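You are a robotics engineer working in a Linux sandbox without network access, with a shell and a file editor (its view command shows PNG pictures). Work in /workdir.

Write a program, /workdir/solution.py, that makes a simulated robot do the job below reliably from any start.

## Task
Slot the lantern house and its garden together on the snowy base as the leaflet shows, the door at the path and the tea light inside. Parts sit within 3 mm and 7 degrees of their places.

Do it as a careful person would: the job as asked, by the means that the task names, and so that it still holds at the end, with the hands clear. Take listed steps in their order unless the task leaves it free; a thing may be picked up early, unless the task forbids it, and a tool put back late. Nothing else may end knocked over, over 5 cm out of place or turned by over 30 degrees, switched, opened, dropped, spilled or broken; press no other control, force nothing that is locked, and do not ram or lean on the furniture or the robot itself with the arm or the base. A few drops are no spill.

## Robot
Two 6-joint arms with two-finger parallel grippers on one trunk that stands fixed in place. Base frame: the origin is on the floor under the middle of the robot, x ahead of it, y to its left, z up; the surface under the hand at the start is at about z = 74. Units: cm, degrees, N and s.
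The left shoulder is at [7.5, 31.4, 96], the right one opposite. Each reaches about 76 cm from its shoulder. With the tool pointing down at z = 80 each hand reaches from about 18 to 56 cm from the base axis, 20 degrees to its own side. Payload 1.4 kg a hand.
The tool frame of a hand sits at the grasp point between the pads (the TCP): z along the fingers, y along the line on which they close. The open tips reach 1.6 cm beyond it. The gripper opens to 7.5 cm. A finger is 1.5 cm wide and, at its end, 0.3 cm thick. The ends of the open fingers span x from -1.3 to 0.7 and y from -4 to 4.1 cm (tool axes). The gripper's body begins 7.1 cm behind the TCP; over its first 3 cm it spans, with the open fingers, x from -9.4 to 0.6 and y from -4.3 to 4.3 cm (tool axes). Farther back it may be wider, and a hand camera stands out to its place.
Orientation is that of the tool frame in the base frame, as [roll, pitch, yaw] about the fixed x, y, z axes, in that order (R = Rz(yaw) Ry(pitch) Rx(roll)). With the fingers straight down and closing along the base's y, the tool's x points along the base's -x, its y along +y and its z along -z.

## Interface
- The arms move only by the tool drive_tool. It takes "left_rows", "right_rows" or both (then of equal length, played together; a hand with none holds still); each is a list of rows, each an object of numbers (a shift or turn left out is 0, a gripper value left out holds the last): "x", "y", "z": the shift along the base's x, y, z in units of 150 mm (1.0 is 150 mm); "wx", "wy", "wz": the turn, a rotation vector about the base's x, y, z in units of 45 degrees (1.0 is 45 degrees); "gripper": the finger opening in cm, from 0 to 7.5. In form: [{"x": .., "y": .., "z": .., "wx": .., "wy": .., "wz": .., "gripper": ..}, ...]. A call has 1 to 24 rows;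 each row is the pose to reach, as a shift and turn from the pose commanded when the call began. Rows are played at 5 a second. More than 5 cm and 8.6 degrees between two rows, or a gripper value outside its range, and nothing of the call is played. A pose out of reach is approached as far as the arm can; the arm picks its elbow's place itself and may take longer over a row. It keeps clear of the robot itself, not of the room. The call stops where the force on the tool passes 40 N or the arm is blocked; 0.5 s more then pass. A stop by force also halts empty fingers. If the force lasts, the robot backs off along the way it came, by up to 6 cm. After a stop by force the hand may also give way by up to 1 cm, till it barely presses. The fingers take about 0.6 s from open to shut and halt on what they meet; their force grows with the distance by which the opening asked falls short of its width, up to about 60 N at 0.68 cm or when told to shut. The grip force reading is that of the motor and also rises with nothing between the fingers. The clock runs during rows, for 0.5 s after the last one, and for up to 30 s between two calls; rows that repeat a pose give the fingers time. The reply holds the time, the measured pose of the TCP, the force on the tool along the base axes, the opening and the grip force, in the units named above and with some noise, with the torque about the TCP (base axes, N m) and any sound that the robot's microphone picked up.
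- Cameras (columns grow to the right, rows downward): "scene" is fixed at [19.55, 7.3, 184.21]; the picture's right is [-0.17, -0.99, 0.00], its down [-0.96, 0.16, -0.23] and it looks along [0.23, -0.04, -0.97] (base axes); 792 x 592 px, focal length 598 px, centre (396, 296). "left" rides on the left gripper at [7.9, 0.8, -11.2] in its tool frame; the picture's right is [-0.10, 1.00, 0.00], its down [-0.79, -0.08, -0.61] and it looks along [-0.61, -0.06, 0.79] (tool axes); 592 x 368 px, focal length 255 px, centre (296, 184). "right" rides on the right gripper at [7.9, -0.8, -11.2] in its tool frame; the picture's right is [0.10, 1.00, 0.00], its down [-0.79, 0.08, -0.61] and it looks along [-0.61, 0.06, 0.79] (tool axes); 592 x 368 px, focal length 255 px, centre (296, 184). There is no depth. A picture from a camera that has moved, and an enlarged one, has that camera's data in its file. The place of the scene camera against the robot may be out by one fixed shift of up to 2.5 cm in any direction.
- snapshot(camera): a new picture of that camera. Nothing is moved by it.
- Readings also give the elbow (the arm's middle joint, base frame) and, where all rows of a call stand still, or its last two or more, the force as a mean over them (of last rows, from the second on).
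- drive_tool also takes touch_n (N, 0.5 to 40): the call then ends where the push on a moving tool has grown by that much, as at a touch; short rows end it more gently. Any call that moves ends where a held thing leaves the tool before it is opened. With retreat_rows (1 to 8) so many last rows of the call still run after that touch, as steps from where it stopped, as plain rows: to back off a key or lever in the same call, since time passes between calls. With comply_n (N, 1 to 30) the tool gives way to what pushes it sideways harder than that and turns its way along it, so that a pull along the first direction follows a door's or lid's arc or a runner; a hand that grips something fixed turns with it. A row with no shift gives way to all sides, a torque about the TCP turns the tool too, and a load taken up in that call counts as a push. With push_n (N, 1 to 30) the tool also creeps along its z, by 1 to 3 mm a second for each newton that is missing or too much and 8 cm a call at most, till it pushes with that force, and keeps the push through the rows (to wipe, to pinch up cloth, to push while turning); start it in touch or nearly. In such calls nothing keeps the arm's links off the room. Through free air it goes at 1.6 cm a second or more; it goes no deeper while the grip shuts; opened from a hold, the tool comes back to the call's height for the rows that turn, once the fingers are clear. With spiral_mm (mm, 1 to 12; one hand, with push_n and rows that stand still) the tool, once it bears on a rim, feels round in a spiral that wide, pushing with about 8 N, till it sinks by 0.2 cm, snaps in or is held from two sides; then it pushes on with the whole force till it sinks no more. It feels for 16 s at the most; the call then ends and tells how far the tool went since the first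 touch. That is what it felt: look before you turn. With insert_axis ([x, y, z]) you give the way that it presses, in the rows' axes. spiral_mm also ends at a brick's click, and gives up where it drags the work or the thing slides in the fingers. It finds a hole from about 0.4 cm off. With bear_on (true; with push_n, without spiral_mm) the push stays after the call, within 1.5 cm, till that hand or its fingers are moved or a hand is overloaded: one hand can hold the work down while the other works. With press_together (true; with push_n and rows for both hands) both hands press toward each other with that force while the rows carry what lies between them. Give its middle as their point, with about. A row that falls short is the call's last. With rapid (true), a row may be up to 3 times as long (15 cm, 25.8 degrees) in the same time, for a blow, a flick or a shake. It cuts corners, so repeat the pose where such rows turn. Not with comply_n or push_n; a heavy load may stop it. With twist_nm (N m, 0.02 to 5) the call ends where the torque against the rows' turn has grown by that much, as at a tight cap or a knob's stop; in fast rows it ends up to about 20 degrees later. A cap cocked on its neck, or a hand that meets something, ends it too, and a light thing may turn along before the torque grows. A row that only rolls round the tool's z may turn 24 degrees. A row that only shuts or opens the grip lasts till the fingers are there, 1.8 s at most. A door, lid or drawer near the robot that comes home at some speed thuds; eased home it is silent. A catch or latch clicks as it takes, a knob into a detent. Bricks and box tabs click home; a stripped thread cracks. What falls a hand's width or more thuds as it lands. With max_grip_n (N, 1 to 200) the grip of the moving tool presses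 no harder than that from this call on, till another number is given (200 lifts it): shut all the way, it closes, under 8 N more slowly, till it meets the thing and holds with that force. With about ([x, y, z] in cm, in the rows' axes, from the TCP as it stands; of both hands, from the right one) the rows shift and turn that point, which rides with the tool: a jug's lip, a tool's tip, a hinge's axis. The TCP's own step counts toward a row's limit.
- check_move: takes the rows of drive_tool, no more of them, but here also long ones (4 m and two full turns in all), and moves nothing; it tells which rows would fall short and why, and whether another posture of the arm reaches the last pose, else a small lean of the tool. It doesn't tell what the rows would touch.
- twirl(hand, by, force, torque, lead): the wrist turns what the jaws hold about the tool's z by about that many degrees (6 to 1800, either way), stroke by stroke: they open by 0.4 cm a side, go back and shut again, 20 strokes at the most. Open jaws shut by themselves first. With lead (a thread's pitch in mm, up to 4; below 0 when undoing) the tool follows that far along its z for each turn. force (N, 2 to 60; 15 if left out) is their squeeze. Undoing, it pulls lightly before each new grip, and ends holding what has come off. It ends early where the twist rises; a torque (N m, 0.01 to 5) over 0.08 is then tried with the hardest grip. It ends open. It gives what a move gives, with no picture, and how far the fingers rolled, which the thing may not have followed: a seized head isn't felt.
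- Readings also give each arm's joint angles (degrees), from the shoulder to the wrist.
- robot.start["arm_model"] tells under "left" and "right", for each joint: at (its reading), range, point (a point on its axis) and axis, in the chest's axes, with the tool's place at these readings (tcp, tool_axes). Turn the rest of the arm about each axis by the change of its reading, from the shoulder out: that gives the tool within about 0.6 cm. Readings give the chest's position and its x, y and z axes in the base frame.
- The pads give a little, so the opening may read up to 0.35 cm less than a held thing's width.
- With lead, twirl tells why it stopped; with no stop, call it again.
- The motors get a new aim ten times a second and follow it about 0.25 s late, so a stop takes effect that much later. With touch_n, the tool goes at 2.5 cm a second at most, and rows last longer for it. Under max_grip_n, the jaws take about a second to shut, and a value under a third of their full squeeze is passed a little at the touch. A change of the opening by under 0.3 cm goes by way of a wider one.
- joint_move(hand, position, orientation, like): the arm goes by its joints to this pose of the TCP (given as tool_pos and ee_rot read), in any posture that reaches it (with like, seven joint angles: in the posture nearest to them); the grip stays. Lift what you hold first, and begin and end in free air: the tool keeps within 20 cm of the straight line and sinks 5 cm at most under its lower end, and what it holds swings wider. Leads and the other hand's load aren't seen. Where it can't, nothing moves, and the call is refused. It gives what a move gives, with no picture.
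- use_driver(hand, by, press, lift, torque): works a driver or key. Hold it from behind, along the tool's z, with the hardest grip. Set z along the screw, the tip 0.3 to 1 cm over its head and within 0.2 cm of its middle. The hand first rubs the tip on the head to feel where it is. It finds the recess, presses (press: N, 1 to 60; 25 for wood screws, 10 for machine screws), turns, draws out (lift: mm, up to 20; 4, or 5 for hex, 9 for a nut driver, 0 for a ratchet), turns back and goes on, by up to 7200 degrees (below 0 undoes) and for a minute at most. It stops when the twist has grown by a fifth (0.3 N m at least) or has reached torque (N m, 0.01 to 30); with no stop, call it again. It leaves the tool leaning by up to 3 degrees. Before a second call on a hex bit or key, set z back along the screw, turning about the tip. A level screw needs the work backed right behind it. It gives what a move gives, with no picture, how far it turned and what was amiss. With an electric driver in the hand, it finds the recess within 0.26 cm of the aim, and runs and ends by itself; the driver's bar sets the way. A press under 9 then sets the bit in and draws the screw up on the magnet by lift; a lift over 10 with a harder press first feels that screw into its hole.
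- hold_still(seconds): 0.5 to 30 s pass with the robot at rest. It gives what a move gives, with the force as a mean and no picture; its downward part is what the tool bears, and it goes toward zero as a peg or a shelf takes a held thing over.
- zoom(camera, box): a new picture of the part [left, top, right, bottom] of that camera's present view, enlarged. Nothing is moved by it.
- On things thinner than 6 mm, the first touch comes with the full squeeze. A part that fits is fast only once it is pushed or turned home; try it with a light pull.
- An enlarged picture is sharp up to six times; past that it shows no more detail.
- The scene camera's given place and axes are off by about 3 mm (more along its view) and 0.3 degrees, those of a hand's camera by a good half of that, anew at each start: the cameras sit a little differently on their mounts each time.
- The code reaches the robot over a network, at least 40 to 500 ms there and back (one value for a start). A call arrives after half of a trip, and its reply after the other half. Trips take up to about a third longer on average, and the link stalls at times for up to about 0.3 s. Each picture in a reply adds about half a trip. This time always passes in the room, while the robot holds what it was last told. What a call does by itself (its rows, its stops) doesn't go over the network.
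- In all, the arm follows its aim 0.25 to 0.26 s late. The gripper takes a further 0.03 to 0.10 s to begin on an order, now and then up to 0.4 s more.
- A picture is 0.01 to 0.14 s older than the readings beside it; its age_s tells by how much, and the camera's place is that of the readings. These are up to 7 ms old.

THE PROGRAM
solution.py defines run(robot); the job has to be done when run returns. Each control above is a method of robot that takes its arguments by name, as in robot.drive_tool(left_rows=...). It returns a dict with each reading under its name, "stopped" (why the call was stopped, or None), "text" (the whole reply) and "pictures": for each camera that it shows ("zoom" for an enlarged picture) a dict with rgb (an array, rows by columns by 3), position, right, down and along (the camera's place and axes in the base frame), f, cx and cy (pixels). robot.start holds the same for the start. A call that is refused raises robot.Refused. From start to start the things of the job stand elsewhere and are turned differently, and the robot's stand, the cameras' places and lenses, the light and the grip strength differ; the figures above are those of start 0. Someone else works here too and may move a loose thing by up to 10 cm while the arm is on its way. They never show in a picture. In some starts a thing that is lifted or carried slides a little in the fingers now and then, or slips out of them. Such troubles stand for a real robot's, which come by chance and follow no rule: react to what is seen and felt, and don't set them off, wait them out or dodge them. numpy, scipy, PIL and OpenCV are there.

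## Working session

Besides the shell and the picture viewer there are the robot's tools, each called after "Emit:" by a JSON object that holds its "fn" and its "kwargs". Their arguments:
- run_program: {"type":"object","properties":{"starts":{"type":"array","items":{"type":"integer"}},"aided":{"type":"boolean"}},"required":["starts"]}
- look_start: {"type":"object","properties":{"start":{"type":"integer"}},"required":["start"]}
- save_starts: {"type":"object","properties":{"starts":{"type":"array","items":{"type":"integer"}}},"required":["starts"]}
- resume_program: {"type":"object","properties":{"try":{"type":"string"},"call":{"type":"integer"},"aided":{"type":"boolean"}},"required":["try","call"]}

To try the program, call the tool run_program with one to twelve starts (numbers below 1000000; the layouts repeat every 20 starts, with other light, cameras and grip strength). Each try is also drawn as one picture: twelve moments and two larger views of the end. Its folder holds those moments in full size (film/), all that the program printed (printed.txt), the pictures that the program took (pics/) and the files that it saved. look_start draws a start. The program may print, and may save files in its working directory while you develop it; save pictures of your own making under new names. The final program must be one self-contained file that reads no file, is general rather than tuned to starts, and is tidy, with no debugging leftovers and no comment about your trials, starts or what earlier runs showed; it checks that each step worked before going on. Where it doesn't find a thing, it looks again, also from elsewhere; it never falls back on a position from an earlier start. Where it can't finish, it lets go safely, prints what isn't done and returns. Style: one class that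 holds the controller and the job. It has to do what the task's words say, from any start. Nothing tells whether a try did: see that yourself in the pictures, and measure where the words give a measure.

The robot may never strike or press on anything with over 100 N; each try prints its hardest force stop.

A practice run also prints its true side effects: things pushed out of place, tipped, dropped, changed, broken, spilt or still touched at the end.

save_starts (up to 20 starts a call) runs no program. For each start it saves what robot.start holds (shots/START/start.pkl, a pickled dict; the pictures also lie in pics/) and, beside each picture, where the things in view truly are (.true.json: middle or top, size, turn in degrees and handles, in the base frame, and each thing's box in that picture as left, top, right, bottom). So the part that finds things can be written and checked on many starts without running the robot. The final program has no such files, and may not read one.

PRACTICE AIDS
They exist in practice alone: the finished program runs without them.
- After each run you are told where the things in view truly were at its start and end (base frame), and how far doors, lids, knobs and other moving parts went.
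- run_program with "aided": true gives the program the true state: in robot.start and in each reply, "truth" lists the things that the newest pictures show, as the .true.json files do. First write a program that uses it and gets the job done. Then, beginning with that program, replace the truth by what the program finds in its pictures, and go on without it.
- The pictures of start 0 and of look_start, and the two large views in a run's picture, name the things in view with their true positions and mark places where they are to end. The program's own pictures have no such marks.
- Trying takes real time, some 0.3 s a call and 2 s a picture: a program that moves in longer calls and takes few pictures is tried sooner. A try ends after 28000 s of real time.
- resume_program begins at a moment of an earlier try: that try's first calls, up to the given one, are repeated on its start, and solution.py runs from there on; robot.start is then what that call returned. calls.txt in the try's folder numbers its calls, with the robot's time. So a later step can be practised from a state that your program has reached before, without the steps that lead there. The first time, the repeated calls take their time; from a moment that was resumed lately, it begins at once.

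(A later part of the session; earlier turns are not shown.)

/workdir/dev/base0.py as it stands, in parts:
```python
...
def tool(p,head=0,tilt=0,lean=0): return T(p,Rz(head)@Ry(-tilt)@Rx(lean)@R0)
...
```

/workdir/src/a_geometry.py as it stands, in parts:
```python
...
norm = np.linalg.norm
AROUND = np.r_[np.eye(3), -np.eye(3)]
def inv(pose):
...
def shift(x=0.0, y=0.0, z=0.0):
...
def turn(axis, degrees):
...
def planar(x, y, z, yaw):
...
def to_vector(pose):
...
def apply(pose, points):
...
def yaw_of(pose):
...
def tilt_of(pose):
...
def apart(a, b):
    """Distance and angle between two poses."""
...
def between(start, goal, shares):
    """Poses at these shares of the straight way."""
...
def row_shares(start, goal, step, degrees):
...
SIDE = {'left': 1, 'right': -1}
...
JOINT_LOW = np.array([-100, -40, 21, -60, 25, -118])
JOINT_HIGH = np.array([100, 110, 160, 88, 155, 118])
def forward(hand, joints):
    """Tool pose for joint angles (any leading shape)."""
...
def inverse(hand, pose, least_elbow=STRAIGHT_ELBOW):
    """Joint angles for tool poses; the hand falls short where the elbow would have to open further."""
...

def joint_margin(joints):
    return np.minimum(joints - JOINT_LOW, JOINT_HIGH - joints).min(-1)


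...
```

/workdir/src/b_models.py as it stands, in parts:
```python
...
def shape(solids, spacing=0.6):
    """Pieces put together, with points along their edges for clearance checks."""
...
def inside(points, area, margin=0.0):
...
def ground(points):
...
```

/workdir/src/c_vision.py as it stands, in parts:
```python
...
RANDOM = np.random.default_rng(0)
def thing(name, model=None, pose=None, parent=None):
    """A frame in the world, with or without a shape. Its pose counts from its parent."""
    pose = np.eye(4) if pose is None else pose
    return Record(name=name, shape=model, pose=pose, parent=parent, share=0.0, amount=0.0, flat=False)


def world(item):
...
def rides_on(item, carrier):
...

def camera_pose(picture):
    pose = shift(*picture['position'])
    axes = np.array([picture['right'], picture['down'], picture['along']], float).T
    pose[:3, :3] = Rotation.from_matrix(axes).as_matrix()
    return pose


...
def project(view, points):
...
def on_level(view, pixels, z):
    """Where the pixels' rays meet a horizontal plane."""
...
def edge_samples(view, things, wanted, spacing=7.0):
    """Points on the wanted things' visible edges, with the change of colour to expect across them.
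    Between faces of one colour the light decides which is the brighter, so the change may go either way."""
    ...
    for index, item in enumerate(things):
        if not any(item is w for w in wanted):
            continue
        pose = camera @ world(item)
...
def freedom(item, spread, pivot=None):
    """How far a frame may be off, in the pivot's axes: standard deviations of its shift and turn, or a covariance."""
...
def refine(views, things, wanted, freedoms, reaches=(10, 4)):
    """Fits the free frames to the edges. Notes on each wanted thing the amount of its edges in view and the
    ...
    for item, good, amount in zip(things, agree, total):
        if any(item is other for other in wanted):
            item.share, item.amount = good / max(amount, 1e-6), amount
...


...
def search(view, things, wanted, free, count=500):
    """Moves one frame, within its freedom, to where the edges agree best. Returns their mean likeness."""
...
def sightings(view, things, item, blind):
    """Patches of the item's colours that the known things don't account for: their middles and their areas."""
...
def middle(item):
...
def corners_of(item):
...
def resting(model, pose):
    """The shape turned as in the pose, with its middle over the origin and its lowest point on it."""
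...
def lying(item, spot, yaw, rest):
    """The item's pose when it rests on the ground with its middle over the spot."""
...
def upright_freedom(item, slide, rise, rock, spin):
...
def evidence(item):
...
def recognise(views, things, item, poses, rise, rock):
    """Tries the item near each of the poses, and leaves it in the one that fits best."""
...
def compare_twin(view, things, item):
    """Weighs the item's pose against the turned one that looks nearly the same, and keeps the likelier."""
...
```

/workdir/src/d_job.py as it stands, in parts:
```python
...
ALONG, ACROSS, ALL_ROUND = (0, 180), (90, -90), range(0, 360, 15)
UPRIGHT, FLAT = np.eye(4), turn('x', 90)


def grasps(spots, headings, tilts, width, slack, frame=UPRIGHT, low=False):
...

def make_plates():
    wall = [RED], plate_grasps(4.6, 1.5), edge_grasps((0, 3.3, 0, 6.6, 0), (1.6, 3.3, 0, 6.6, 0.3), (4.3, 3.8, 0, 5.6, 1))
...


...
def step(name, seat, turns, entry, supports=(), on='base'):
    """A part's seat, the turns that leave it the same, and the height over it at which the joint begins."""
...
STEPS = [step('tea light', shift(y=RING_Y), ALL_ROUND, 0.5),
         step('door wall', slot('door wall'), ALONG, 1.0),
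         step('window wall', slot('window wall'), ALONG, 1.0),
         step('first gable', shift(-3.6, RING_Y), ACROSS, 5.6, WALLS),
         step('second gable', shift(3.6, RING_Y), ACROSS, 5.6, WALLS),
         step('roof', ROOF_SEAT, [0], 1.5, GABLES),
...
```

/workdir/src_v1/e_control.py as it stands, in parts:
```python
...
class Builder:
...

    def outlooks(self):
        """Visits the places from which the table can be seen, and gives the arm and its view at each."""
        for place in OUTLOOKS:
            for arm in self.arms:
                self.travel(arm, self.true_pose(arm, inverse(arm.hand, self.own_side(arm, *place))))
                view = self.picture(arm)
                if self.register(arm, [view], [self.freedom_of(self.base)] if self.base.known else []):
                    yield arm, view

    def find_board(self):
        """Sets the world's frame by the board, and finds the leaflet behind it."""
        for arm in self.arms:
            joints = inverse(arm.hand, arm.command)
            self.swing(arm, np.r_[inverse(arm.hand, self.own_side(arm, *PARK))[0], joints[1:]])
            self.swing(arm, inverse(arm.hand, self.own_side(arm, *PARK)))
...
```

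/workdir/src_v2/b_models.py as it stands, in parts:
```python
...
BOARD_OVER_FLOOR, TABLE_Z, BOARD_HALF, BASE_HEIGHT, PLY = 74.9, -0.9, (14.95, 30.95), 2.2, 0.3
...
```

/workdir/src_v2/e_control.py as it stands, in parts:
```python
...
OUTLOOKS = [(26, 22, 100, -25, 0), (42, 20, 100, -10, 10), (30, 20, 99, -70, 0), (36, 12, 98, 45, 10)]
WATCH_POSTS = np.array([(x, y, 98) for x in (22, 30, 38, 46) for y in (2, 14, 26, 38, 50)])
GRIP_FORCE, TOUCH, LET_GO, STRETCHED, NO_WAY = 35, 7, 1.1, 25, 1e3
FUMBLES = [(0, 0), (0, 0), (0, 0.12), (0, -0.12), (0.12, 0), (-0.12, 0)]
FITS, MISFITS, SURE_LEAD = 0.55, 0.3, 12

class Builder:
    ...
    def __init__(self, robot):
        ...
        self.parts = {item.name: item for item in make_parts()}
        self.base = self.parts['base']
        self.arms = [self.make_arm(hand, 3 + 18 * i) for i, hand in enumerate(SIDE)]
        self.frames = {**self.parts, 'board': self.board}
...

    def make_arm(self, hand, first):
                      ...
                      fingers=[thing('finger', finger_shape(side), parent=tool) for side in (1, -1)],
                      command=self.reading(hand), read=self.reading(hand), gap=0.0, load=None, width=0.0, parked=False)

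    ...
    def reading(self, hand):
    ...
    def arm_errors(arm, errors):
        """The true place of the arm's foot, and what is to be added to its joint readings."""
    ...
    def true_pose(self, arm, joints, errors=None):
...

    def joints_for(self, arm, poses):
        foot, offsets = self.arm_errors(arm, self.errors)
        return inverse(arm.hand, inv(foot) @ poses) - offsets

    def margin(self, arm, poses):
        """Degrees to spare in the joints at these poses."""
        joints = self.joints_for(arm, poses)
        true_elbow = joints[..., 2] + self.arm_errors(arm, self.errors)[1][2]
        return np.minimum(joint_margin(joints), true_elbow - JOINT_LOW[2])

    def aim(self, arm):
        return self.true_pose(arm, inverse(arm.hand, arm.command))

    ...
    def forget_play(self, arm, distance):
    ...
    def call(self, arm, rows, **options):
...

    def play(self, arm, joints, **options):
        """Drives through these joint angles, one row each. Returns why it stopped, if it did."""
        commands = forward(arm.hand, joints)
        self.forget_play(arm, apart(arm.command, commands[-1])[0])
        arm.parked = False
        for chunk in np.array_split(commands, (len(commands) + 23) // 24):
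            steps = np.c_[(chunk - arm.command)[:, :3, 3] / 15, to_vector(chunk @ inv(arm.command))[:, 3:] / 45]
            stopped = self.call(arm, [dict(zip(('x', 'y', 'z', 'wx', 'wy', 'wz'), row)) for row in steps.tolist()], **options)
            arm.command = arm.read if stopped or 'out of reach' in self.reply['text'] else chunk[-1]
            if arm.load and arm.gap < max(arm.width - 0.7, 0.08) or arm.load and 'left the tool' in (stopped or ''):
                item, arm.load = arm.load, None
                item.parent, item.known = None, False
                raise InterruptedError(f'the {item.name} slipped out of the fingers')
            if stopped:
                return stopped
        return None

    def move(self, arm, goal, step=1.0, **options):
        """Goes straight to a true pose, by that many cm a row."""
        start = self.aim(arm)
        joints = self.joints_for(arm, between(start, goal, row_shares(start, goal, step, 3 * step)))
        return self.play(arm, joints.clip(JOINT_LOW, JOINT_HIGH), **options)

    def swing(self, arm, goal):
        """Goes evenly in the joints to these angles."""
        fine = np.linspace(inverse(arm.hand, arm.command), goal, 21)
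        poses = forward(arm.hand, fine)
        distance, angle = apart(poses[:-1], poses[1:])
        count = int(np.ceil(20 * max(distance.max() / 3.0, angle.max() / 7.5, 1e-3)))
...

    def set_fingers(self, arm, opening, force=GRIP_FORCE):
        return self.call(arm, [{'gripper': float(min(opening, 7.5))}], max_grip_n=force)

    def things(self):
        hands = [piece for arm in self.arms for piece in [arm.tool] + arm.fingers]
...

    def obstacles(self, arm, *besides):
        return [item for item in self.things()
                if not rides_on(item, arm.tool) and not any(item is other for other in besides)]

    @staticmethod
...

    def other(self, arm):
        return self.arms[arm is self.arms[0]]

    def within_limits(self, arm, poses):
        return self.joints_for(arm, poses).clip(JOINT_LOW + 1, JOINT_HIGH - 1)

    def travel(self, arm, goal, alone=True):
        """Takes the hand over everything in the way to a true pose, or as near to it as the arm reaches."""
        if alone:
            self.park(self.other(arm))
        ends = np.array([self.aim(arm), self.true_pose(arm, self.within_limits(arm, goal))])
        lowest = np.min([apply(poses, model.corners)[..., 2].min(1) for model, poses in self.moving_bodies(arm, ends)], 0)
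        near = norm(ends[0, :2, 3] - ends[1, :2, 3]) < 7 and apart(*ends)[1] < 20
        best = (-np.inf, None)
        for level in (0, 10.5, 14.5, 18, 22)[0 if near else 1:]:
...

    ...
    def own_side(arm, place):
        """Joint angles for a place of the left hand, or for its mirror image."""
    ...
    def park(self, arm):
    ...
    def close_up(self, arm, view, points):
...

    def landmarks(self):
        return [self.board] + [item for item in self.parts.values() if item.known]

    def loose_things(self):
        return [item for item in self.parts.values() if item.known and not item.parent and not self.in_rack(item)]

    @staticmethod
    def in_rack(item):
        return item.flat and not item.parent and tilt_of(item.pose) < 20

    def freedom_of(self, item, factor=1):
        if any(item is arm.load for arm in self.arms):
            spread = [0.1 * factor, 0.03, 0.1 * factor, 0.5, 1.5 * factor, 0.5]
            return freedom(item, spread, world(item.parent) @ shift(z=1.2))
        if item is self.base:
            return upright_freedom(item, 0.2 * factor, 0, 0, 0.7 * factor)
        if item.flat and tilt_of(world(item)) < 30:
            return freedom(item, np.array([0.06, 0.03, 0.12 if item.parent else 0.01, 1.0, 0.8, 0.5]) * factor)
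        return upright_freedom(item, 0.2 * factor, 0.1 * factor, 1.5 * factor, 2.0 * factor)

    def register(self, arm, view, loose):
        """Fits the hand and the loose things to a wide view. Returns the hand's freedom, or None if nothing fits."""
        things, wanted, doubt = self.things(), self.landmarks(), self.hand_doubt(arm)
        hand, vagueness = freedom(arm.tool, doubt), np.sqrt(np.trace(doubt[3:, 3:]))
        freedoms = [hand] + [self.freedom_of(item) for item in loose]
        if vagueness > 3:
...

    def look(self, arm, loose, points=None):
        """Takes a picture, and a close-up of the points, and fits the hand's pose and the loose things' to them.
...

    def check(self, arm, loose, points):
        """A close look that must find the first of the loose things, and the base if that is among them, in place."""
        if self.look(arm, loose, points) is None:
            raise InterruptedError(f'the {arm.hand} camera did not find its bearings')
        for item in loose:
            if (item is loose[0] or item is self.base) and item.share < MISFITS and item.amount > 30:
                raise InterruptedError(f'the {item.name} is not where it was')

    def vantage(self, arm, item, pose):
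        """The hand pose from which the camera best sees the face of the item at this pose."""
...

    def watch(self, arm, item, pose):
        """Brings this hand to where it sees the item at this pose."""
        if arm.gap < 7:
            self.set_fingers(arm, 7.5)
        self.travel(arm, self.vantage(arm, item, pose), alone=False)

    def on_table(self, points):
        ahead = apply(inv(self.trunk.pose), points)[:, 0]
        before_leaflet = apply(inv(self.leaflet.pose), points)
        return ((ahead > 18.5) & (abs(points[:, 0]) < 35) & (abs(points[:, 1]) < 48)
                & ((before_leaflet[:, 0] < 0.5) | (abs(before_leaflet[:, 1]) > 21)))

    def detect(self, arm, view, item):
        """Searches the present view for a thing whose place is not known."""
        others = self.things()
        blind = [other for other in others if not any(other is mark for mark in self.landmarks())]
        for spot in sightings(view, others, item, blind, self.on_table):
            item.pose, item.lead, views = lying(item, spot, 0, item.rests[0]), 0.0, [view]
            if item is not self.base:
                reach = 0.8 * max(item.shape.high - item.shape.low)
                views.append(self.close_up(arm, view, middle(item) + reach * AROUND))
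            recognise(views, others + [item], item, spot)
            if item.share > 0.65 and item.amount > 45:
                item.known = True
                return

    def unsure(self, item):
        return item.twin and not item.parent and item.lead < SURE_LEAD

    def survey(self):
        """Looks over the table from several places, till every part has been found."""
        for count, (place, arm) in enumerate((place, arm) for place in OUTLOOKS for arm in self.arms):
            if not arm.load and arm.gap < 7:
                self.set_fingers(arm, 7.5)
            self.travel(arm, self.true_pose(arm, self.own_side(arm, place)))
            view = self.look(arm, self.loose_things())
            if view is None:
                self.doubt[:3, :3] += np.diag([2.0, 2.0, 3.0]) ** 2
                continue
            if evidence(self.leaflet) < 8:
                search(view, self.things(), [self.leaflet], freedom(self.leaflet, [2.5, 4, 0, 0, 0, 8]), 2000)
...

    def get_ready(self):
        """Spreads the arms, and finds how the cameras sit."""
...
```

```bash
cd /workdir; for f in dev/hooks.py dev/sim.py dev/plan_all.py dev/run_steps.py dev/make.sh dev/pa.sh dev/brief.sh dev/off.py dev/v.py dev/raw.py dev/run_x.py; do echo "#### $f"; cat $f; done; ls runs | tail -30
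```

```text
#### dev/hooks.py

# ---- dev hooks
import time, pickle, json, os, traceback
np.set_printoptions(precision=2,suppress=True,linewidth=220)
TRUTH={}
class Tap:
    def __init__(s,r): s.r=r; s.start=r.start; s.Refused=r.Refused; s.n=0; s.pics=0; s.note(r.start)
    def note(s,rep):
        if rep.get('truth'):
            seen={}
            for t in rep['truth']: seen.setdefault(t['name'],[]).append(t)
            TRUTH.update(seen)
        if 'clock' in rep: s.clock=rep['clock']
    def __getattr__(s,k):
        f=getattr(s.r,k)
        def g(**kw):
            rep=f(**kw); s.n+=1; s.pics+=k in('snapshot','zoom'); s.note(rep)
            if k=='drive_tool':
                extra=[l for l in rep['text'].split('\n') if l.strip() and not l.startswith(('left_','right_','chest','clock')) and 'joints allow' not in l]
                if extra: log('   !',' | '.join(extra).replace('; the commanded pose is now the measured one','')[:150])
            return rep
        return g
LOG=open('log.txt','w'); T0=time.time(); TAP=None
def log(*a): print('%4.0f c%d'%(time.time()-T0,TAP.n if TAP else 0),*a,file=LOG,flush=True)
def overlay(view,things,wanted,k=1,spacing=5):
    s=edge_samples(view,things,wanted,spacing)
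    im=cv2.resize(np.clip(view.rgb,0,255).astype(np.uint8),None,fx=k,fy=k,interpolation=cv2.INTER_CUBIC)
    if len(s.owner):
        off,mer=edge_peaks(view,s,4); good=((mer>0.25)&(abs(off)<1+np.hypot(.7,.012*view.f/s.depth)[:,None])).any(1)
        for p,g in zip(s.pixels,good): cv2.circle(im,tuple(int(v) for v in np.round((p*k-0.5)*16)),14,(0,255,0) if g else (255,0,255),-1,cv2.LINE_AA,4)
    return im
def dump(b,views,tag,extra=()):
    th=b.things()+[e for e in extra if not e.known]; want=[t for t in th if t is not b.trunk and 'hand' not in t.name]
    im=np.hstack([overlay(v,th,want,1.5) for v in views])
    cv2.imwrite('o%03d_%s.jpg'%(TAP.n,tag.replace(' ','_')),im[...,::-1],[1,88])
def state(b,views,tag):
    d={k:v for k,v in vars(b).items() if k not in('robot','reply')}; d['reply']={k:v for k,v in b.reply.items() if k not in('pictures',)}
    vs=[Record(camera=v.camera,f=v.f,centre=v.centre,rgb=v.rgb.astype(np.uint8)) for v in views]
    import gzip; pickle.dump((d,vs,dict(TRUTH)),gzip.open('s%03d_%s.pk'%(TAP.n,tag.replace(' ','_')),'wb',1))
def pack(b):
    nm=lambda p:None if p is None else p.name
    return dict(errors=b.errors.copy(),doubt=b.doubt.copy(),leaflet=(b.leaflet.pose,b.leaflet.share,b.leaflet.amount),
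        arms=[dict(command=a.command,read=a.read,mount=a.mount,cam=a.camera.pose,load=nm(a.load),width=a.width,parked=a.parked) for a in b.arms],
        parts={n:dict(pose=i.pose,parent=nm(i.parent),known=i.known,lead=i.lead,share=i.share,amount=i.amount) for n,i in b.parts.items()})
def unpack(st,robot,reply):
    b=Builder.__new__(Builder)
    fake=Record(start=dict(reply,pictures={h:dict(position=[0,0,0],right=[1,0,0],down=[0,1,0],along=[0,0,1]) for h in SIDE}))
    Builder.__init__(b,fake); b.robot=robot; b.errors,b.doubt=st['errors'],st['doubt']; b.leaflet.pose,b.leaflet.share,b.leaflet.amount=st['leaflet']
    frames={**b.frames,**{a.tool.name:a.tool for a in b.arms},None:None}
    for a,d in zip(b.arms,st['arms']):
        a.command,a.read,a.mount,a.camera.pose,a.load,a.width,a.parked=d['command'],d['read'],d['mount'],d['cam'],frames[d['load']],d['width'],d['parked']
    for n,d in st['parts'].items():
        i=b.parts[n]; i.pose,i.parent,i.known,i.lead,i.share,i.amount=d['pose'],frames[d['parent']],d['known'],d['lead'],d['share'],d['amount']
    b.update_arms(); return b
def read_look(f):
    import gzip
    pre,reply,read,vs,tr,board=pickle.load(gzip.open(f)); d,hand,loose,points=pickle.loads(pre)
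    if 'trunk' in d: d=pack(Record(**d))
    return d,hand,loose,points,reply,read,vs,tr,board
def resume(robot,f):
    global TAP,B
    d,hand,loose,points,reply,read,vs,tr,board=read_look('/workdir/runs/'+f)
    TRUTH.update(tr); BOARD.update(board); TAP=Tap(robot); TAP.n=int(f[-6:-3])-len(vs); B=unpack(d,TAP,reply)
    arm=[a for a in B.arms if a.hand==hand][0]; B.look(arm,[B.parts[n] for n in loose],points); return B,arm
def shot(arm,tag,zoom=None):
    p=TAP.snapshot(camera=arm.hand)['pictures'][arm.hand]
    if zoom is not None: p=TAP.zoom(camera=arm.hand,box=zoom)['pictures']['zoom']
    cv2.imwrite('x%03d_%s.png'%(TAP.n,tag),np.asarray(p['rgb'])[...,::-1])
KEY={'base':'snowy base','tea light':'battery tea light','roof':'folded roof','fence':'picket fence','gable':'gable wall','tabbed half':'tabbed tree half','pointed half':'pointed tree half','leaflet':'lantern house leaflet'}
BOARD={}
def truth_frame(robot):
    tr=robot.start.get('truth')
    if not tr: return
    g=lambda n:[t for t in tr if n in t['name']]
    if g('door') and len(g('gable'))==2:
        d=np.array(g('door')[0]['centre'][:2]); m=np.mean([t['centre'][:2] for t in g('gable')],0); v=d-m; yaw=np.degrees(np.arctan2(v[1],v[0])-np.arctan2(40.6,-3))
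        BOARD['pose']=planar(*(d+m)/2,74.9,yaw)@shift(10.5,-1.2); return
    if not g('board'): return
    b=g('board')[0]; yaw=b['yaw']+90
    if g('door') and len(g('gable'))==2:
        v=np.array(g('door')[0]['centre'][:2])-np.mean([t['centre'][:2] for t in g('gable')],0); yaw=np.degrees(np.arctan2(v[1],v[0])-np.arctan2(40.6,-3))
    BOARD['pose']=planar(*b['centre'][:2],74.9,yaw)
def versus(item):
    if not BOARD: return ''
    n=item.name.replace('first ','').replace('second ',''); L=TRUTH.get(KEY.get(n,n),[])
    if not L: return 'no truth'
    c=middle(item); P=apply(inv(BOARD['pose']),[t['centre'] for t in L]); i=norm(P-c,axis=1).argmin(); t=L[i]
    return 'err %s yaw %.1f/%.1f tilt %.1f/%s'%(c-P[i],yaw_of(world(item)),wrap(t['yaw']-yaw_of(BOARD['pose'])),tilt_of(world(item)),t['tilt'])
def patch(name,after):
    f=getattr(Builder,name)
    def g(self,*a,**k):
        t=time.time(); r=f(self,*a,**k); after(self,r,time.time()-t,*a,**k); return r
    setattr(Builder,name,g)
_look=Builder.look; VIEWS=[]
patch('picture',lambda s,r,t,*a:VIEWS.__setitem__(slice(None),[r])); patch('close_up',lambda s,r,t,*a:VIEWS.append(r))
def look(self,arm,loose,points=None):
    t=time.time(); p=arm.tool.pose.copy(); before=[world(i) for i in loose]
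    if SAVE: pre=pickle.dumps((pack(self),arm.hand,[i.name for i in loose],points))
    r=_look(self,arm,loose,points)
    log('  look',arm.hand,r is not None,to_vector(inv(p)@arm.tool.pose),'board %.2f/%d'%(self.board.share,self.board.amount))
    for i,w in zip(loose,before):
        if i.amount>5: log('      ',i.name,'%.2f/%d'%(i.share,i.amount),to_vector(inv(w)@world(i)),versus(i))
    if SAVE:
        import gzip; pickle.dump((pre,{k:v for k,v in self.reply.items() if k!='pictures'},arm.read,[dict(f=v.f,cx=v.centre[0],cy=v.centre[1],rgb=cv2.imencode('.png',v.rgb.astype(np.uint8),[16,1])[1]) for v in VIEWS],dict(TRUTH),BOARD),gzip.open('l%03d.pk'%TAP.n,'wb',1))
    return r
Builder.look=look
_rec=recognise
def recognise(views,things,item,spot):
    t=time.time()
    _rec(views,things,item,spot); log('  recognise',item.name,spot,'%.2f/%d'%(item.share,item.amount),versus(item),'%.1fs'%(time.time()-t))
_tw=compare_twin
def compare_twin(view,things,item):
    _tw(view,things,item); log('  twin',item.name,'lead %.0f %.2f/%d'%(item.lead,item.share,item.amount),versus(item))
patch('fit_camera',lambda s,r,t,arm:log('camera',arm.hand,to_vector(arm.camera.pose@inv(arm.mount)),np.array([f.share for f in arm.fingers])))
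SAVE=True
def begin(robot):
    global TAP,B
    truth_frame(robot); TAP=Tap(robot); B=Builder(TAP); return B
def final(b):
    B0=TRUTH.get('snowy base')
    if not B0: return
    P=planar(*B0[0]['centre'][:2],B0[0]['centre'][2]+0.9,B0[0]['yaw'])
    for st in STEPS:
        it=b.parts[st.name]; n=st.name.replace('first ','').replace('second ',''); L=TRUTH.get(KEY.get(n,n),[])
        seat=(ROOF_SEAT if st.on=='roof' else np.eye(4))@st.seats[0]; c=apply(seat,[(it.shape.low+it.shape.high)/2])[0]
        if not L: continue
        Q=apply(inv(P),[t['centre'] for t in L])-c; i=norm(Q,axis=1).argmin()
        log('FINAL',st.name,Q[i],'yaw %.0f tilt %s'%(wrap(L[i]['yaw']-B0[0]['yaw']-yaw_of(seat)),L[i]['tilt']))
#### dev/sim.py
from dev.off import *
import json,glob
def truths(i):
    out={}
    for f in glob.glob('/workdir/shots/%d/pics/*.true.json'%i):
        d=json.load(open(f)); d=d if isinstance(d,list) else d.get('things',d)
        for t in d: out[(t['name'],tuple(np.round(t['centre'],0)))]=t
    return list(out.values())
class R:
    Refused=Exception
def setup(i):
    r=R(); r.start=pickle.load(open('/workdir/shots/%d/start.pkl'%i,'rb')); tr=truths(i); b=Builder(r)
    A=[];Bp=[]
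    for t in tr:
        for k,n in (('door wall','door wall'),('window wall','window wall'),('snowman','snowman'),('picket fence','fence')):
            if t['name']==k: A.append(RACKS[n][:2]); Bp.append(t['centre'][:2]); yaw=t['yaw']+90
    g=[t for t in tr if t['name']=='gable wall']
    if len(g)==2: A.append((-9,-19.1)); Bp.append(np.mean([t['centre'][:2] for t in g],0)); yaw=g[0]['yaw']
    bd=[t for t in tr if 'board' in t['name']]
    if A: T=turn('z',yaw); P=shift(*(np.mean(Bp,0)-apply(T,[np.r_[np.mean(A,0),0]])[0,:2]),74.9)@T
    else: P=planar(*bd[0]['centre'][:2],74.9,bd[0]['yaw']+90); yaw=bd[0]['yaw']+90
    st=inv(P); b.errors[:3]=st[0,3],st[1,3],yaw_of(st); b.update_arms(); b.boardpose=P
    for n,k in (('base','snowy base'),('tea light','battery tea light'),('roof','folded roof'),('chimney','chimney')):
        L=[t for t in tr if t['name']==k]; it=b.parts[n]
        if not L: continue
        t=L[0]; c=apply(st,[t['centre']])[0]; rest=it.rests[0]
        if n=='chimney' and t['tilt']>45: rest=it.rests[1]
        it.pose=lying(it,c[:2],t['yaw']-yaw,rest); it.known=True
        if 3<t['tilt']<45:
            k=(abs(c[:2])-BOARD_HALF).argmax(); out=np.zeros(3); out[k]=np.sign(c[k]); m=middle(it)
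            it.pose=shift(*c)@from_vector(np.r_[0,0,0,np.cross([0,0,1],out)*t['tilt']])@shift(*-m)@it.pose
    L=[t for t in tr if 'leaflet' in t['name']]
    if L: b.leaflet.pose=st@planar(*L[0]['centre'][:2],74,L[0]['yaw']+90)@shift(-9.6)
    else: b.leaflet.pose=shift(22,0,TABLE_Z)
    for a in b.arms: a.command=a.read=forward(a.hand,b.own_side(a,PARK)); a.parked=True
    b.update_arms(); return b
#### dev/plan_all.py
import sys; sys.path.insert(0,'/workdir')
from dev.sim import *
import time
for i in map(int,sys.argv[1:]):
    b=setup(i); t=time.time(); out=[]
    for k in range(5):
        sl=b.plan_slide(); moved=False
        for it in sl.blocking:
            w=b.plan_halt(it,keep_clear=np.vstack([apply(sl.path@m,b.base.shape.skin).reshape(-1,3) for m in (np.eye(4),np.diag([1.25,1.35,1,1]))])); out.append('aside %s %.0f'%(it.name,w.cost))
            if w.cost<NO_WAY: it.pose=w.goal; moved=True; break
        if moved: continue
        if sl.arm: b.base.pose=sl.path[-1]; out.append('slide %s (%d %d %d)'%(sl.arm.hand[0],*b.base.pose[:2,3].round(),round(yaw_of(b.base.pose))))
        break
    out.append('%.0fs'%(time.time()-t))
    for st in STEPS:
        it=b.parts[st.name]
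        for k in range(4):
            w=b.plan_route(st)
            if w.cost>=NO_WAY or w.step is st: break
            out.append('[%s%.0f]'%(w.arm.hand[0],w.cost)); it.pose=w.goal
        out.append('%s%.1f'%(w.arm.hand[0],w.cost) if w.cost<NO_WAY else 'NONE')
        it.parent=b.parts[st.on]; it.pose=st.seats[0]
    print(i,*out,'%.0fs'%(time.time()-t),flush=True)
#### dev/run_steps.py
def run(robot):
    b=begin(robot)
    try:
        b.get_ready(); b.survey(); b.persist('base',b.place_base); bad=set()
        for st in STEPS:
            if bad & {st.on,*st.supports}: bad.add(st.name); continue
            for k in range(4):
                try:
                    if b.fit(st): break
                except InterruptedError as e:
                    print(e); log('NOTE',e); it=b.parts[st.name]
                    if it.flat and not it.known: bad.add(st.name); it.pose=shift(0,0,-50); it.known=True; it.parent=b.board; break
                    b.survey()
            else:
                bad.add(st.name); print('FAILED',st.name)
                if any(a.load for a in b.arms): break
        for arm in b.arms: b.park(arm)
        print('BUILT, not done:',bad)
    except Exception: log(traceback.format_exc()); print('EXC')
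    final(b)
#### dev/make.sh
#!/bin/bash
cd /workdir; cat src/a_geometry.py src/b_models.py src/c_vision.py src/d_job.py src/e_control.py $(ls src/f_*.py 2>/dev/null) dev/hooks.py $1 > solution.py; python3 -m pyflakes solution.py 2>/dev/null | head; python3 -c "import ast;ast.parse(open('solution.py').read())"
#### dev/pa.sh
cd /workdir; python3 dev/plan_all.py 0 1 2 3 4 5 6 7 8 9 > /tmp/pa0.txt 2>&1 & python3 dev/plan_all.py 10 11 12 13 14 15 16 17 18 19 > /tmp/pa1.txt 2>&1; wait; cat /tmp/pa0.txt /tmp/pa1.txt
#### dev/brief.sh
#!/bin/bash
grep -E 'STEP|!|fail|seated|released|False|NO WAY|Error|NOTE' $1/log.txt | grep -v 'changed by as much' | cut -c6-${2:-150} | sed 's/  */ /g'
#### dev/off.py
import sys,gzip,pickle,os; sys.path.insert(0,'/workdir'); os.chdir('/tmp')
import solution as S
from solution import *
class Fake: n=0
S.TAP=Fake(); S.SAVE=False; S.LOG=sys.stdout
def load(f):
    d,vs,tr=pickle.load(gzip.open('/workdir/'+f)); b=Builder.__new__(Builder); vars(b).update(d); S.B=b; S.TRUTH.clear(); S.TRUTH.update(tr)
    views=[make_view(dict(rgb=v.rgb,f=v.f,cx=v.centre[0],cy=v.centre[1]),v.camera) for v in vs]
    return b,views
def armof(b,views): return [a for a in b.arms if a.camera is views[0].camera][0]
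def loadl(f):
    """state before a look, plus its views"""
    d,hand,loose,points,reply,read,vs,tr,board=read_look('/workdir/'+f)
    b=unpack(d,None,reply); S.B=b; S.TRUTH.clear(); S.TRUTH.update(tr); S.BOARD.update(board)
    arm=[a for a in b.arms if a.hand==hand][0]; arm.read=read; b.update_arms()
    views=[make_view(dict(rgb=cv2.imdecode(v['rgb'],1),f=v['f'],cx=v['cx'],cy=v['cy']),arm.camera) for v in vs]
    return b,arm,[b.parts[n] for n in loose],points,views
def show(b,views,out,k=1.5,want=None):
    th=b.things(); want=want or [t for t in th if t is not b.trunk and 'hand' not in t.name]
    cv2.imwrite(out,np.hstack([overlay(v,th,want,k) for v in views])[...,::-1])
#### dev/v.py
import sys; sys.path.insert(0,'/workdir')
from dev.off import *
ims=[]
for f in sys.argv[1:]:
    b,arm,loose,points,views=loadl(f)
    it=iter(views); b.picture=lambda a:next(it); b.close_up=lambda *a:next(it)
    import time; t=time.time()
    S._look(b,arm,loose,points); print(f,[(i.name,round(i.share,2),to_vector(i.pose)) for i in loose],time.time()-t)
    th=b.things(); want=[t for t in th if t is not b.trunk and 'hand' not in t.name]
    ims.append(np.hstack([overlay(views[0],th,want,1.3)[:478,:769],cv2.resize(overlay(views[-1],th,want,1.3),(769,478))]))
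cv2.imwrite('/tmp/m.png',np.vstack(ims)[...,::-1])
#### dev/raw.py
import sys; sys.path.insert(0,'/workdir')
from dev.off import *
ims=[]
for f in sys.argv[2:]:
    b,arm,loose,points,views=loadl(f); ims.append(cv2.resize(views[-1].rgb.astype(np.uint8),(740,460),interpolation=cv2.INTER_CUBIC))
c=int(sys.argv[1]); ims+=[ims[0]*0]*(-len(ims)%c)
cv2.imwrite('/tmp/m.png',np.vstack([np.hstack(ims[i:i+c]) for i in range(0,len(ims),c)])[...,::-1])
#### dev/run_x.py
def run(robot):
    b,arm=resume(robot,'012_start29/l105.pk')
    _play=Builder.play
    def play(self,arm,joints,**o):
        r=_play(self,arm,joints,**o); print(arm.hand,len(joints),'to',np.round(joints[-1]),'read',self.reply[arm.hand+'_joint angles'],'F',self.reply[arm.hand+'_force'],r); return r
    Builder.play=play
    w=b.plan_route(STEPS[0])
    pick=world(b.parts['tea light'])@w.grasp
    for act in (lambda:b.travel(w.arm,raised(pick,8.3)),lambda:b.travel(w.arm,b.true_pose(w.arm,b.own_side(w.arm,OUTLOOKS[0])))):
        try: act()
        except InterruptedError as e: print(e, b.reply['text'][-300:])
008_start12
008_start3
008_start7
009_start0
009_start12
009_start14
009_start2
009_start3
009_start7
010_start10
010_start8
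011_start10
011_start7
011_start8
012_start20
012_start21
012_start23
012_start24
012_start25
012_start26
012_start29
012_start31
012_start32
012_start34
012_start37
012_start38
013_start25
014_start25
015_start25
016_start29
```

```bash
cd /workdir; grep -n "def sightings" -A22 src_v2/c_vision.py; grep -n "def recognise" -A20 src_v2/c_vision.py; grep -n "part('" src_v2/d_job.py; ls runs/012_start31 | head -20; ls runs/012_start31/*.pk | wc -l; du -sh runs; df -h /workdir | tail -1
```

```text
326:def sightings(view, things, item, blind, on_table):
327-    """The likeliest spots of the item: patches of its colour that the known things don't account for."""
328-    pixels, rgb = balanced_colours(view)
329-    own = colour_angle(rgb, item.colour)
330-    candidate = (own < 0.11) & (rgb.sum(1) > 0.4 * sum(item.colour))
331-    pixels, rgb, own = pixels[candidate], rgb[candidate], own[candidate]
332-    _, owner, expected = cast(view, things, pixels)
333-    hidden = np.isin(owner, [i for i, other in enumerate(things) if any(other is b for b in blind)])
334-    size = item.shape.high - item.shape.low
335-    points = on_level(view, pixels, min(size[1:]) / 2)
336-    points = points[(own + 0.02 < colour_angle(rgb, expected)) & ~hidden]
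337-    grid, axis = spot_map(points, (2 * norm(points - world(view.camera)[:3, 3], axis=1) / view.f) ** 2)
338-    width = max(size) / 1.5
339-    patch = (cv2.GaussianBlur(grid, (0, 0), width) - cv2.GaussianBlur(grid, (0, 0), 2 * width)) * 2 * np.pi * width ** 2
340-    peaks = np.argwhere((patch == ndimage.maximum_filter(patch, 7)) & (patch > 0.02 * max(size) ** 2))
341-    spots = axis[peaks[np.argsort(-patch[tuple(peaks.T)])]]
342-    return spots[on_table(np.c_[spots, np.zeros(len(spots))])][:3]
343-
344-
345-def middle(item):
346-    return apply(world(item), [(item.shape.low + item.shape.high) / 2])[0]
347-
348-
379:def recognise(views, things, item, spot):
380-    """Tries the item at the spot in all its rests and turns, and leaves it in the pose that fits best."""
381-    slide = 0.25 + 0.1 * max(item.shape.high - item.shape.low)
382-    trials = []
383-    for rest in item.rests:
384-        for yaw in item.turns:
385-            item.pose = lying(item, spot, yaw, rest)
386-            merit = search(views[-1], things, [item], upright_freedom(item, slide, 0.2, item.rock, 10), 200)
387-            trials.append((merit, item.pose))
388-    fits = []
389-    for _, item.pose in sorted(trials, key=lambda trial: -trial[0])[:5]:
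390-        search(views[-1], things, [item], upright_freedom(item, slide / 3, 0.2, item.rock, 4), 300)
391-        refine(views, things, [item], [upright_freedom(item, 0.5, 0.3, item.rock, 5)], (6, 4))
392-        fits.append((evidence(item), item.pose, item.share, item.amount))
393-    _, item.pose, item.share, item.amount = max(fits, key=lambda fit: fit[0])
394-
395-
396-def compare_twin(view, things, item):
397-    """Weighs the item's pose against the turned one that looks nearly the same, and keeps the likelier."""
398-    fits, start = [], item.pose
399-    for yaw in (0, item.twin):
56:        part('base', base_shape(), grasps(*ring), WHITE, [shift(z=BASE_HEIGHT)], 0.01),
57:        part('roof', roof_shape(), grasps((crest, ALONG, TILTS, PLY, 1.8),
60:        part('chimney', chimney_shape(), chimney_grasps(), RED,
62:        part('tea light', light_shape(), light_grasps(), WHITE, [np.eye(4)], 10, [0])]
calls.txt
film
film.png
l013.pk
l020.pk
l030.pk
l035.pk
l041.pk
l045.pk
l048.pk
l055.pk
l060.pk
l062.pk
l065.pk
l068.pk
l074.pk
l076.pk
l082.pk
l086.pk
l089.pk
170
3.4G	runs
/dev/vda        252G  4.9G   77G   7% /
```

```bash
cd /workdir; python3 - <<'EOF'
import re
p='src/e_control.py'; s=open(p).read()
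def rep(a,b,count=1):
    global s
    assert s.count(a)>=1,a
    s=s.replace(a,b,count)
def between_(a,b,new):
    global s
    i=s.index(a); j=s.index(b,i) if b else len(s)
    s=s[:i]+new+s[j:]
rep("""GRIP_FORCE, TOUCH, LET_GO, STRETCHED, NO_WAY = 35, 7, 1.1, 25, 1e3
""","""MEETING_PLACE = (26, -8, 89), (40, 8, 97)
GRIP_FORCE, FULL_FORCE, TOUCH, LET_GO, STRETCHED, NO_WAY = 35, 200, 7, 1.1, 25, 1e3
""")
rep("FITS, MISFITS, SURE_LEAD = 0.55, 0.3, 12","FOUND, FITS, MISFITS, SURE_LEAD, PATIENCE = 0.65, 0.55, 0.3, 12, 18")
rep("""        self.base = self.parts['base']
""","""        self.base, self.base_placed = self.parts['base'], False
""")
rep("""command=self.reading(hand), read=self.reading(hand), gap=0.0, load=None, width=0.0, parked=False)""",
"""command=self.reading(hand), read=self.reading(hand), gap=0.0, parked=False,
                      load=None, width=0.0, origin=None)""")
between_("    def joints_for(","    def aim(",'''    def joints_for(self, arm, poses):
        foot, offsets = self.arm_errors(arm, self.errors)
        return inverse(arm.hand, inv(foot) @ poses, JOINT_LOW[2] + 1 + offsets[2]) - offsets

    def within_limits(self, arm, poses):
        return self.joints_for(arm, poses).clip(JOINT_LOW + 1, JOINT_HIGH - 1)

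''')
between_("    def play(","    def set_fingers(",'''    def play(self, arm, joints, **options):
        """Drives through these joint angles, at least one row each. Returns why it stopped, if it did."""
        commands = rows_through(arm.hand, np.vstack([inverse(arm.hand, arm.command), joints]))
        self.forget_play(arm, apart(arm.command, commands[-1])[0])
        arm.parked = False
        for chunk in np.array_split(commands, (len(commands) + 23) // 24):
            steps = np.c_[(chunk - arm.command)[:, :3, 3] / 15, to_vector(chunk @ inv(arm.command))[:, 3:] / 45]
            stopped = self.call(arm, [dict(zip(('x', 'y', 'z', 'wx', 'wy', 'wz'), row)) for row in steps.tolist()], **options)
            arm.command = arm.read if stopped or 'out of reach' in self.reply['text'] else chunk[-1]
            if arm.load and (arm.gap < max(arm.width - 0.7, 0.08) or 'left the tool' in (stopped or '')):
                item, arm.load = arm.load, None
                lose(item)
                raise InterruptedError(f'the {item.name} slipped out of the fingers')
            if stopped:
                return stopped
        return None

    def move(self, arm, goal, step=1.0, **options):
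        """Goes straight to a true pose, by that many cm a row."""
        start = self.aim(arm)
        return self.play(arm, self.within_limits(arm, between(start, goal, row_shares(start, goal, step, 3 * step))), **options)

    def swing(self, arm, joints):
        """Goes evenly in the joints to these angles."""
        if self.play(arm, joints) and apart(arm.read, forward(arm.hand, joints))[0] > 2.5:
            raise InterruptedError(f'the {arm.hand} arm was stopped on its way')

''')
between_("    def things(","    def obstacles(",'''    def other(self, arm):
        return self.arms[arm is self.arms[0]]

    def holder(self, item):
        return next((arm for arm in self.arms if arm.load is item), None)

    def landmarks(self):
        return [self.board] + [item for item in self.parts.values() if present(item)]

    def things(self):
        hands = [piece for arm in self.arms for piece in [arm.tool] + arm.fingers]
        return hands + self.landmarks()[::-1] + [self.leaflet, self.trunk]

''')
rep('''    def obstacles(self, arm, *besides):
        return [item for item in self.things()
                if not rides_on(item, arm.tool) and not any(item is other for other in besides)]
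''','''    def obstacles(self, arm):
        return [item for item in self.things() if not rides_on(item, arm.tool)]
''')
between_("    def other(self, arm):\n        return self.arms[arm is self.arms[0]]\n\n    def within_limits","    def travel(","")
between_("    def landmarks(self):\n        return [self.board] + [item for item in self.parts.values() if item.known]","    def register(",'''    def loose_things(self):
        return [item for item in self.landmarks()[1:] if not item.parent and not in_rack(item)]

    def freedom_of(self, item, factor=1):
        """The ways in which the fingers, a slot or the ground leave the item free."""
        holder = self.holder(item)
        if holder:
            by_edges = item.flat and holder.width > PLY
            spread = [0.1, 0.1, 0.1, 1.5, 1.5, 1.5] if by_edges else [0.1, 0, 0.1, 0.15, 1.5, 0.15]
            return freedom(item, factor * np.array(spread), holder.tool.pose @ shift(z=1.2))
        if item is self.base:
            return upright_freedom(item, 0.2 * factor, 0, 0, 0.7 * factor)
        if item.flat and item.parent or in_rack(item):
            return freedom(item, factor * np.array([0.06, 0, 0.12 if item.parent else 0, 1.0, 0.8, 0.5]))
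        return upright_freedom(item, 0.2 * factor, 0 if item.parent else 0.1 * factor, 1.5 * factor, 2.0 * factor)

''')
between_("    def check(","    def vantage(",'''    def check(self, arm, loose, points):
        """A close look that must find the first of the loose things in place."""
        if self.look(arm, loose, points) is None:
            raise InterruptedError(f'the {arm.hand} camera did not find its bearings')
        if missing(loose[0]) and not self.holder(loose[0]):
            lose(loose[0])
            raise InterruptedError(f'the {loose[0].name} is not where it was')

''')
between_("    def watch(","    def get_ready(",'''    def watch(self, arm, item, pose):
        """Brings this hand to where it sees the item at this pose."""
        self.travel(arm, self.vantage(arm, item, pose), alone=False)
        self.clear_view(arm)

    def clear_view(self, arm):
        if not arm.load and arm.gap < 7:
            self.set_fingers(arm, 7.5)

    def on_table(self, points):
        before_leaflet = apply(inv(self.leaflet.pose), points)
        return inside(points, TABLE) & ((before_leaflet[:, 0] < 0.5) | (abs(before_leaflet[:, 1]) > 21))

    def over_base(self, points, margin=0.0):
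        outside = (abs(apply(inv(world(self.base)), points)[:, :2]) - self.base.shape.high[:2]).max(1)
        return (outside < margin) & self.base.known

    def on_sight_line(self, view, item, spot, rest):
        """The item in a rest and in all its turns, on the base or the ground, where the camera sees it at the spot."""
        pixel, lain = project(view, spot[None]), resting(item.shape, rest)
        height = apply(lain, [item.shape.centre])[0, 2]
        floor = BASE_HEIGHT if self.over_base(on_level(view, pixel, BASE_HEIGHT + height))[0] else ground(spot)
        return list(planar(*on_level(view, pixel, floor + height)[0, :2], floor, np.array(item.turns)) @ lain)

    def find_again(self, arm, view, item):
        """Tries whether a lost thing is where it was, in its rack or in its seat."""
        last = item.pose
        seats = [(each.seats[0], self.frames[each.on]) for each in STEPS if each.name == item.name]
        for item.pose, item.parent in [(last, None)] + [(item.rack, None)] * item.flat + seats:
            item.known = True
            if present(item) and inside(project(view, [middle(item)])[0], [(0, 0), view.size], 15):
                if self.look(arm, [item], corners_of(item)) and item.share > FOUND and item.amount > 45:
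                    return
        item.pose, item.parent, item.known = last, None, False

    def detect(self, arm, view, item):
        """Searches the present view for a thing whose place is not known."""
        others, last = self.things(), item.pose
        spots, areas = sightings(view, others, item, [each for each in others if not among(each, self.landmarks())])
        nearness = 1 / (1 + item.seen * (norm(spots - middle(item), axis=1) / 12) ** 2)
        spots = spots[np.argsort(-areas * nearness)]
        for spot in spots[self.on_table(spots)][:3]:
            views = [view]
            if item is not self.base:
                views.append(self.close_up(arm, view, spot + 0.8 * max(item.shape.size) * AROUND))
            for rests, rise, rock in [(item.rests, 0.2, item.rock), (item.rests + item.tumbles, 0.6, 12)][:1 + item.seen]:
                poses = [pose for rest in rests for pose in self.on_sight_line(view, item, spot, rest)]
                recognise(views, others + [item], item, poses, rise, rock * (item is not self.base))
                if item.share > FOUND and item.amount > 45:
                    item.known = item.seen = True
                    return
        item.pose = last

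    def level_base(self):
        self.base.pose = planar(*self.base.pose[:2, 3], BASE_HEIGHT, yaw_of(self.base.pose))

    def review(self, step):
        """Judges whether the part was last seen in its place; if so, it rides on what carries it from now on."""
        item, on = self.parts[step.name], self.frames[step.on]
        pose, centre = inv(world(on)) @ world(item), [item.shape.centre]
        offset = norm(apply(step.seats, centre)[:, 0] - apply(pose, centre), axis=1)
        angle = apart(step.seats, pose)[1] if len(item.turns) > 1 else tilt_of(pose)
        item.pose, item.parent = (pose, on) if ((offset < 0.42) & (angle < 6.5)).any() else (world(item), None)

    def take_stock(self, arm, view):
        """Gives up things that are no longer where they were, and searches the view for those that aren't known."""
        for item in self.parts.values():
            walled_in = item.name == 'tea light' and item.parent
            if present(item) and item.share < MISFITS and item.amount > 12 and not (walled_in or self.holder(item)):
                if self.look(arm, [item], corners_of(item)) and missing(item):
                    lose(item)
        for item in self.parts.values():
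            if not item.known:
                if item.seen:
                    self.find_again(arm, view, item)
                if not item.known:
                    self.detect(arm, view, item)
                if item.known and item is self.base:
                    self.level_base()
                    self.base_placed = False
                elif item.known and self.base.known:
                    self.review(STEP_OF[item.name])
            if item.known and unsure(item) and item.amount > 12:
                compare_twin(self.close_up(arm, view, corners_of(item)), self.things(), item)

    def outlooks(self):
        """Takes the hands in turn to where they see lost things' last places, and then the whole table."""
        for item in self.parts.values():
            ways = [norm(middle(item) - self.arm_errors(arm, self.errors)[0] @ [0, SIDE[arm.hand], 0, 1][:4].copy() @ np.eye(4)[:, :3]) for arm in self.arms]
        yield None

    def survey(self, least=2):
        """Looks over the table from at least so many places, and on till every part has been found."""
        for count, (arm, pose) in enumerate(self.outlooks(), 1):
            self.travel(arm, pose)
            self.clear_view(arm)
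            view = self.look(arm, self.loose_things())
            if view is None:
                self.doubt[:3, :3] += np.diag([2.0, 2.0, 3.0]) ** 2
                continue
            if evidence(self.leaflet) < 8:
                search(view, self.things(), [self.leaflet], freedom(self.leaflet, [2.5, 4, 0, 0, 0, 8]), 2000)
                refine([view], self.things(), [self.leaflet], [freedom(self.leaflet, [1, 1, 0, 0, 0, 2])])
            self.take_stock(arm, view)
            if count >= least and all(item.known and not unsure(item) for item in self.parts.values()):
                return

''')
between_("    def outlooks(","    def survey(",'''    def outlooks(self):
        """Arms with poses to look from: toward where things were lost, and then over the whole table."""
        for item in self.parts.values():
            side = np.sign((inv(self.trunk.pose) @ world(item))[1, 3])
            for arm in sorted(self.arms, key=lambda each: -side * SIDE[each.hand]):
                if item.seen and not item.known:
                    self.park(self.other(arm))
                    yield arm, self.vantage(arm, item, lying(item, middle(item), 0, item.rests[0]))
        for place in OUTLOOKS:
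            for arm in self.arms:
                aside = RANDOM.uniform(-1, 1, 5) * (3, 5, 1, 12, 4) * self.base.seen * self.base_placed
                yield arm, self.true_pose(arm, self.own_side(arm, place + aside))

''')
rep("* self.base.seen * self.base_placed","* self.base_placed")
open(p,'w').write(s)

p='src/a_geometry.py'; s=open(p).read()
rep('''def joint_margin(''','''def rows_through(hand, joints):
    """Tool poses on from the first of these joint angles through the others, near enough together to be rows."""
    rows = []
    for start, goal in zip(joints, joints[1:]):
        fine = forward(hand, np.linspace(start, goal, 21))
        distance, angle = apart(fine[:-1], fine[1:])
        count = int(np.ceil(20 * max(distance.max() / 3.0, angle.max() / 7.5, 1e-3)))
        rows.append(np.linspace(start, goal, count + 1)[1:])
    return forward(hand, np.vstack(rows))


def joint_margin(''')
open(p,'w').write(s)

p='src/c_vision.py'; s=open(p).read()
rep("share=0.0, amount=0.0, flat=False)","share=0.0, amount=0.0, flat=False, known=True)")
rep('''def camera_pose(''','''def present(item):
    return item.known and (item.parent is None or present(item.parent))


def among(item, things):
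    return any(item is other for other in things)


def camera_pose(''')
rep("if not any(item is w for w in wanted):","if not among(item, wanted):")
rep("if any(item is other for other in wanted):","if among(item, wanted):")
rep("if any(other is b for b in blind)]","if among(other, blind)]")
open(p,'w').write(s)

p='src/d_job.py'; s=open(p).read()
s+='''STEP_OF = {each.name: each for each in STEPS}
'''
rep('''def make_plates():''','''def in_rack(item):
    return item.flat and not item.parent and tilt_of(item.pose) < 20 and norm((item.pose - item.rack)[:3, 3]) < 2


def unsure(item):
    return item.twin and not item.parent and item.lead < SURE_LEAD


def missing(item):
    return item.share < MISFITS and item.amount > 30


def lose(item):
    """Gives up what is known of the item's place, but for a hint where to look."""
    item.pose, item.parent, item.known, item.lead = world(item), None, False, 0.0


def make_plates():''')
rep("UPRIGHT, FLAT = np.eye(4), turn('x', 90)\n","UPRIGHT, FLAT = np.eye(4), turn('x', 90)\nFOUND, FITS, MISFITS, SURE_LEAD = 0.65, 0.55, 0.3, 12\n")
open(p,'w').write(s)
p='src/e_control.py'; s=open(p).read()
rep("FOUND, FITS, MISFITS, SURE_LEAD, PATIENCE = 0.65, 0.55, 0.3, 12, 18\n","")
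rep("STRETCHED, NO_WAY = 35, 200, 7, 1.1, 25, 1e3","STRETCHED, NO_WAY, PATIENCE = 35, 200, 7, 1.1, 25, 1e3, 18")
open(p,'w').write(s)
EOF
grep -n "def " src/e_control.py
```

```text
19:    def __init__(self, robot):
31:    def make_arm(self, hand, first):
41:    def reading(self, hand):
47:    def arm_errors(arm, errors):
54:    def true_pose(self, arm, joints, errors=None):
58:    def joints_for(self, arm, poses):
62:    def within_limits(self, arm, poses):
65:    def aim(self, arm):
68:    def update_arms(self):
76:    def sensitivity(self, arm):
82:    def hand_doubt(self, arm):
86:    def learn(self, arm, covariance):
96:    def forget_play(self, arm, distance):
104:    def call(self, arm, rows, **options):
111:    def play(self, arm, joints, **options):
128:    def move(self, arm, goal, step=1.0, **options):
133:    def swing(self, arm, joints):
138:    def set_fingers(self, arm, opening, force=GRIP_FORCE):
141:    def other(self, arm):
144:    def holder(self, item):
147:    def landmarks(self):
150:    def things(self):
154:    def obstacles(self, arm):
158:    def room(bodies, others):
165:    def hand_bodies(arm, poses, gap):
169:    def moving_bodies(self, arm, poses):
173:    def travel(self, arm, goal, alone=True):
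198:    def own_side(arm, place):
203:    def park(self, arm):
210:    def close_up(self, arm, view, points):
214:    def picture(self, arm):
220:    def fit_camera(self, arm):
229:    def loose_things(self):
232:    def freedom_of(self, item, factor=1):
245:    def register(self, arm, view, loose):
266:    def look(self, arm, loose, points=None):
284:    def look_harder(self, views, item):
296:    def check(self, arm, loose, points):
304:    def vantage(self, arm, item, pose):
326:    def watch(self, arm, item, pose):
331:    def clear_view(self, arm):
335:    def on_table(self, points):
339:    def over_base(self, points, margin=0.0):
343:    def on_sight_line(self, view, item, spot, rest):
350:    def find_again(self, arm, view, item):
361:    def detect(self, arm, view, item):
379:    def level_base(self):
382:    def review(self, step):
390:    def take_stock(self, arm, view):
411:    def outlooks(self):
424:    def survey(self, least=2):
440:    def get_ready(self):
```

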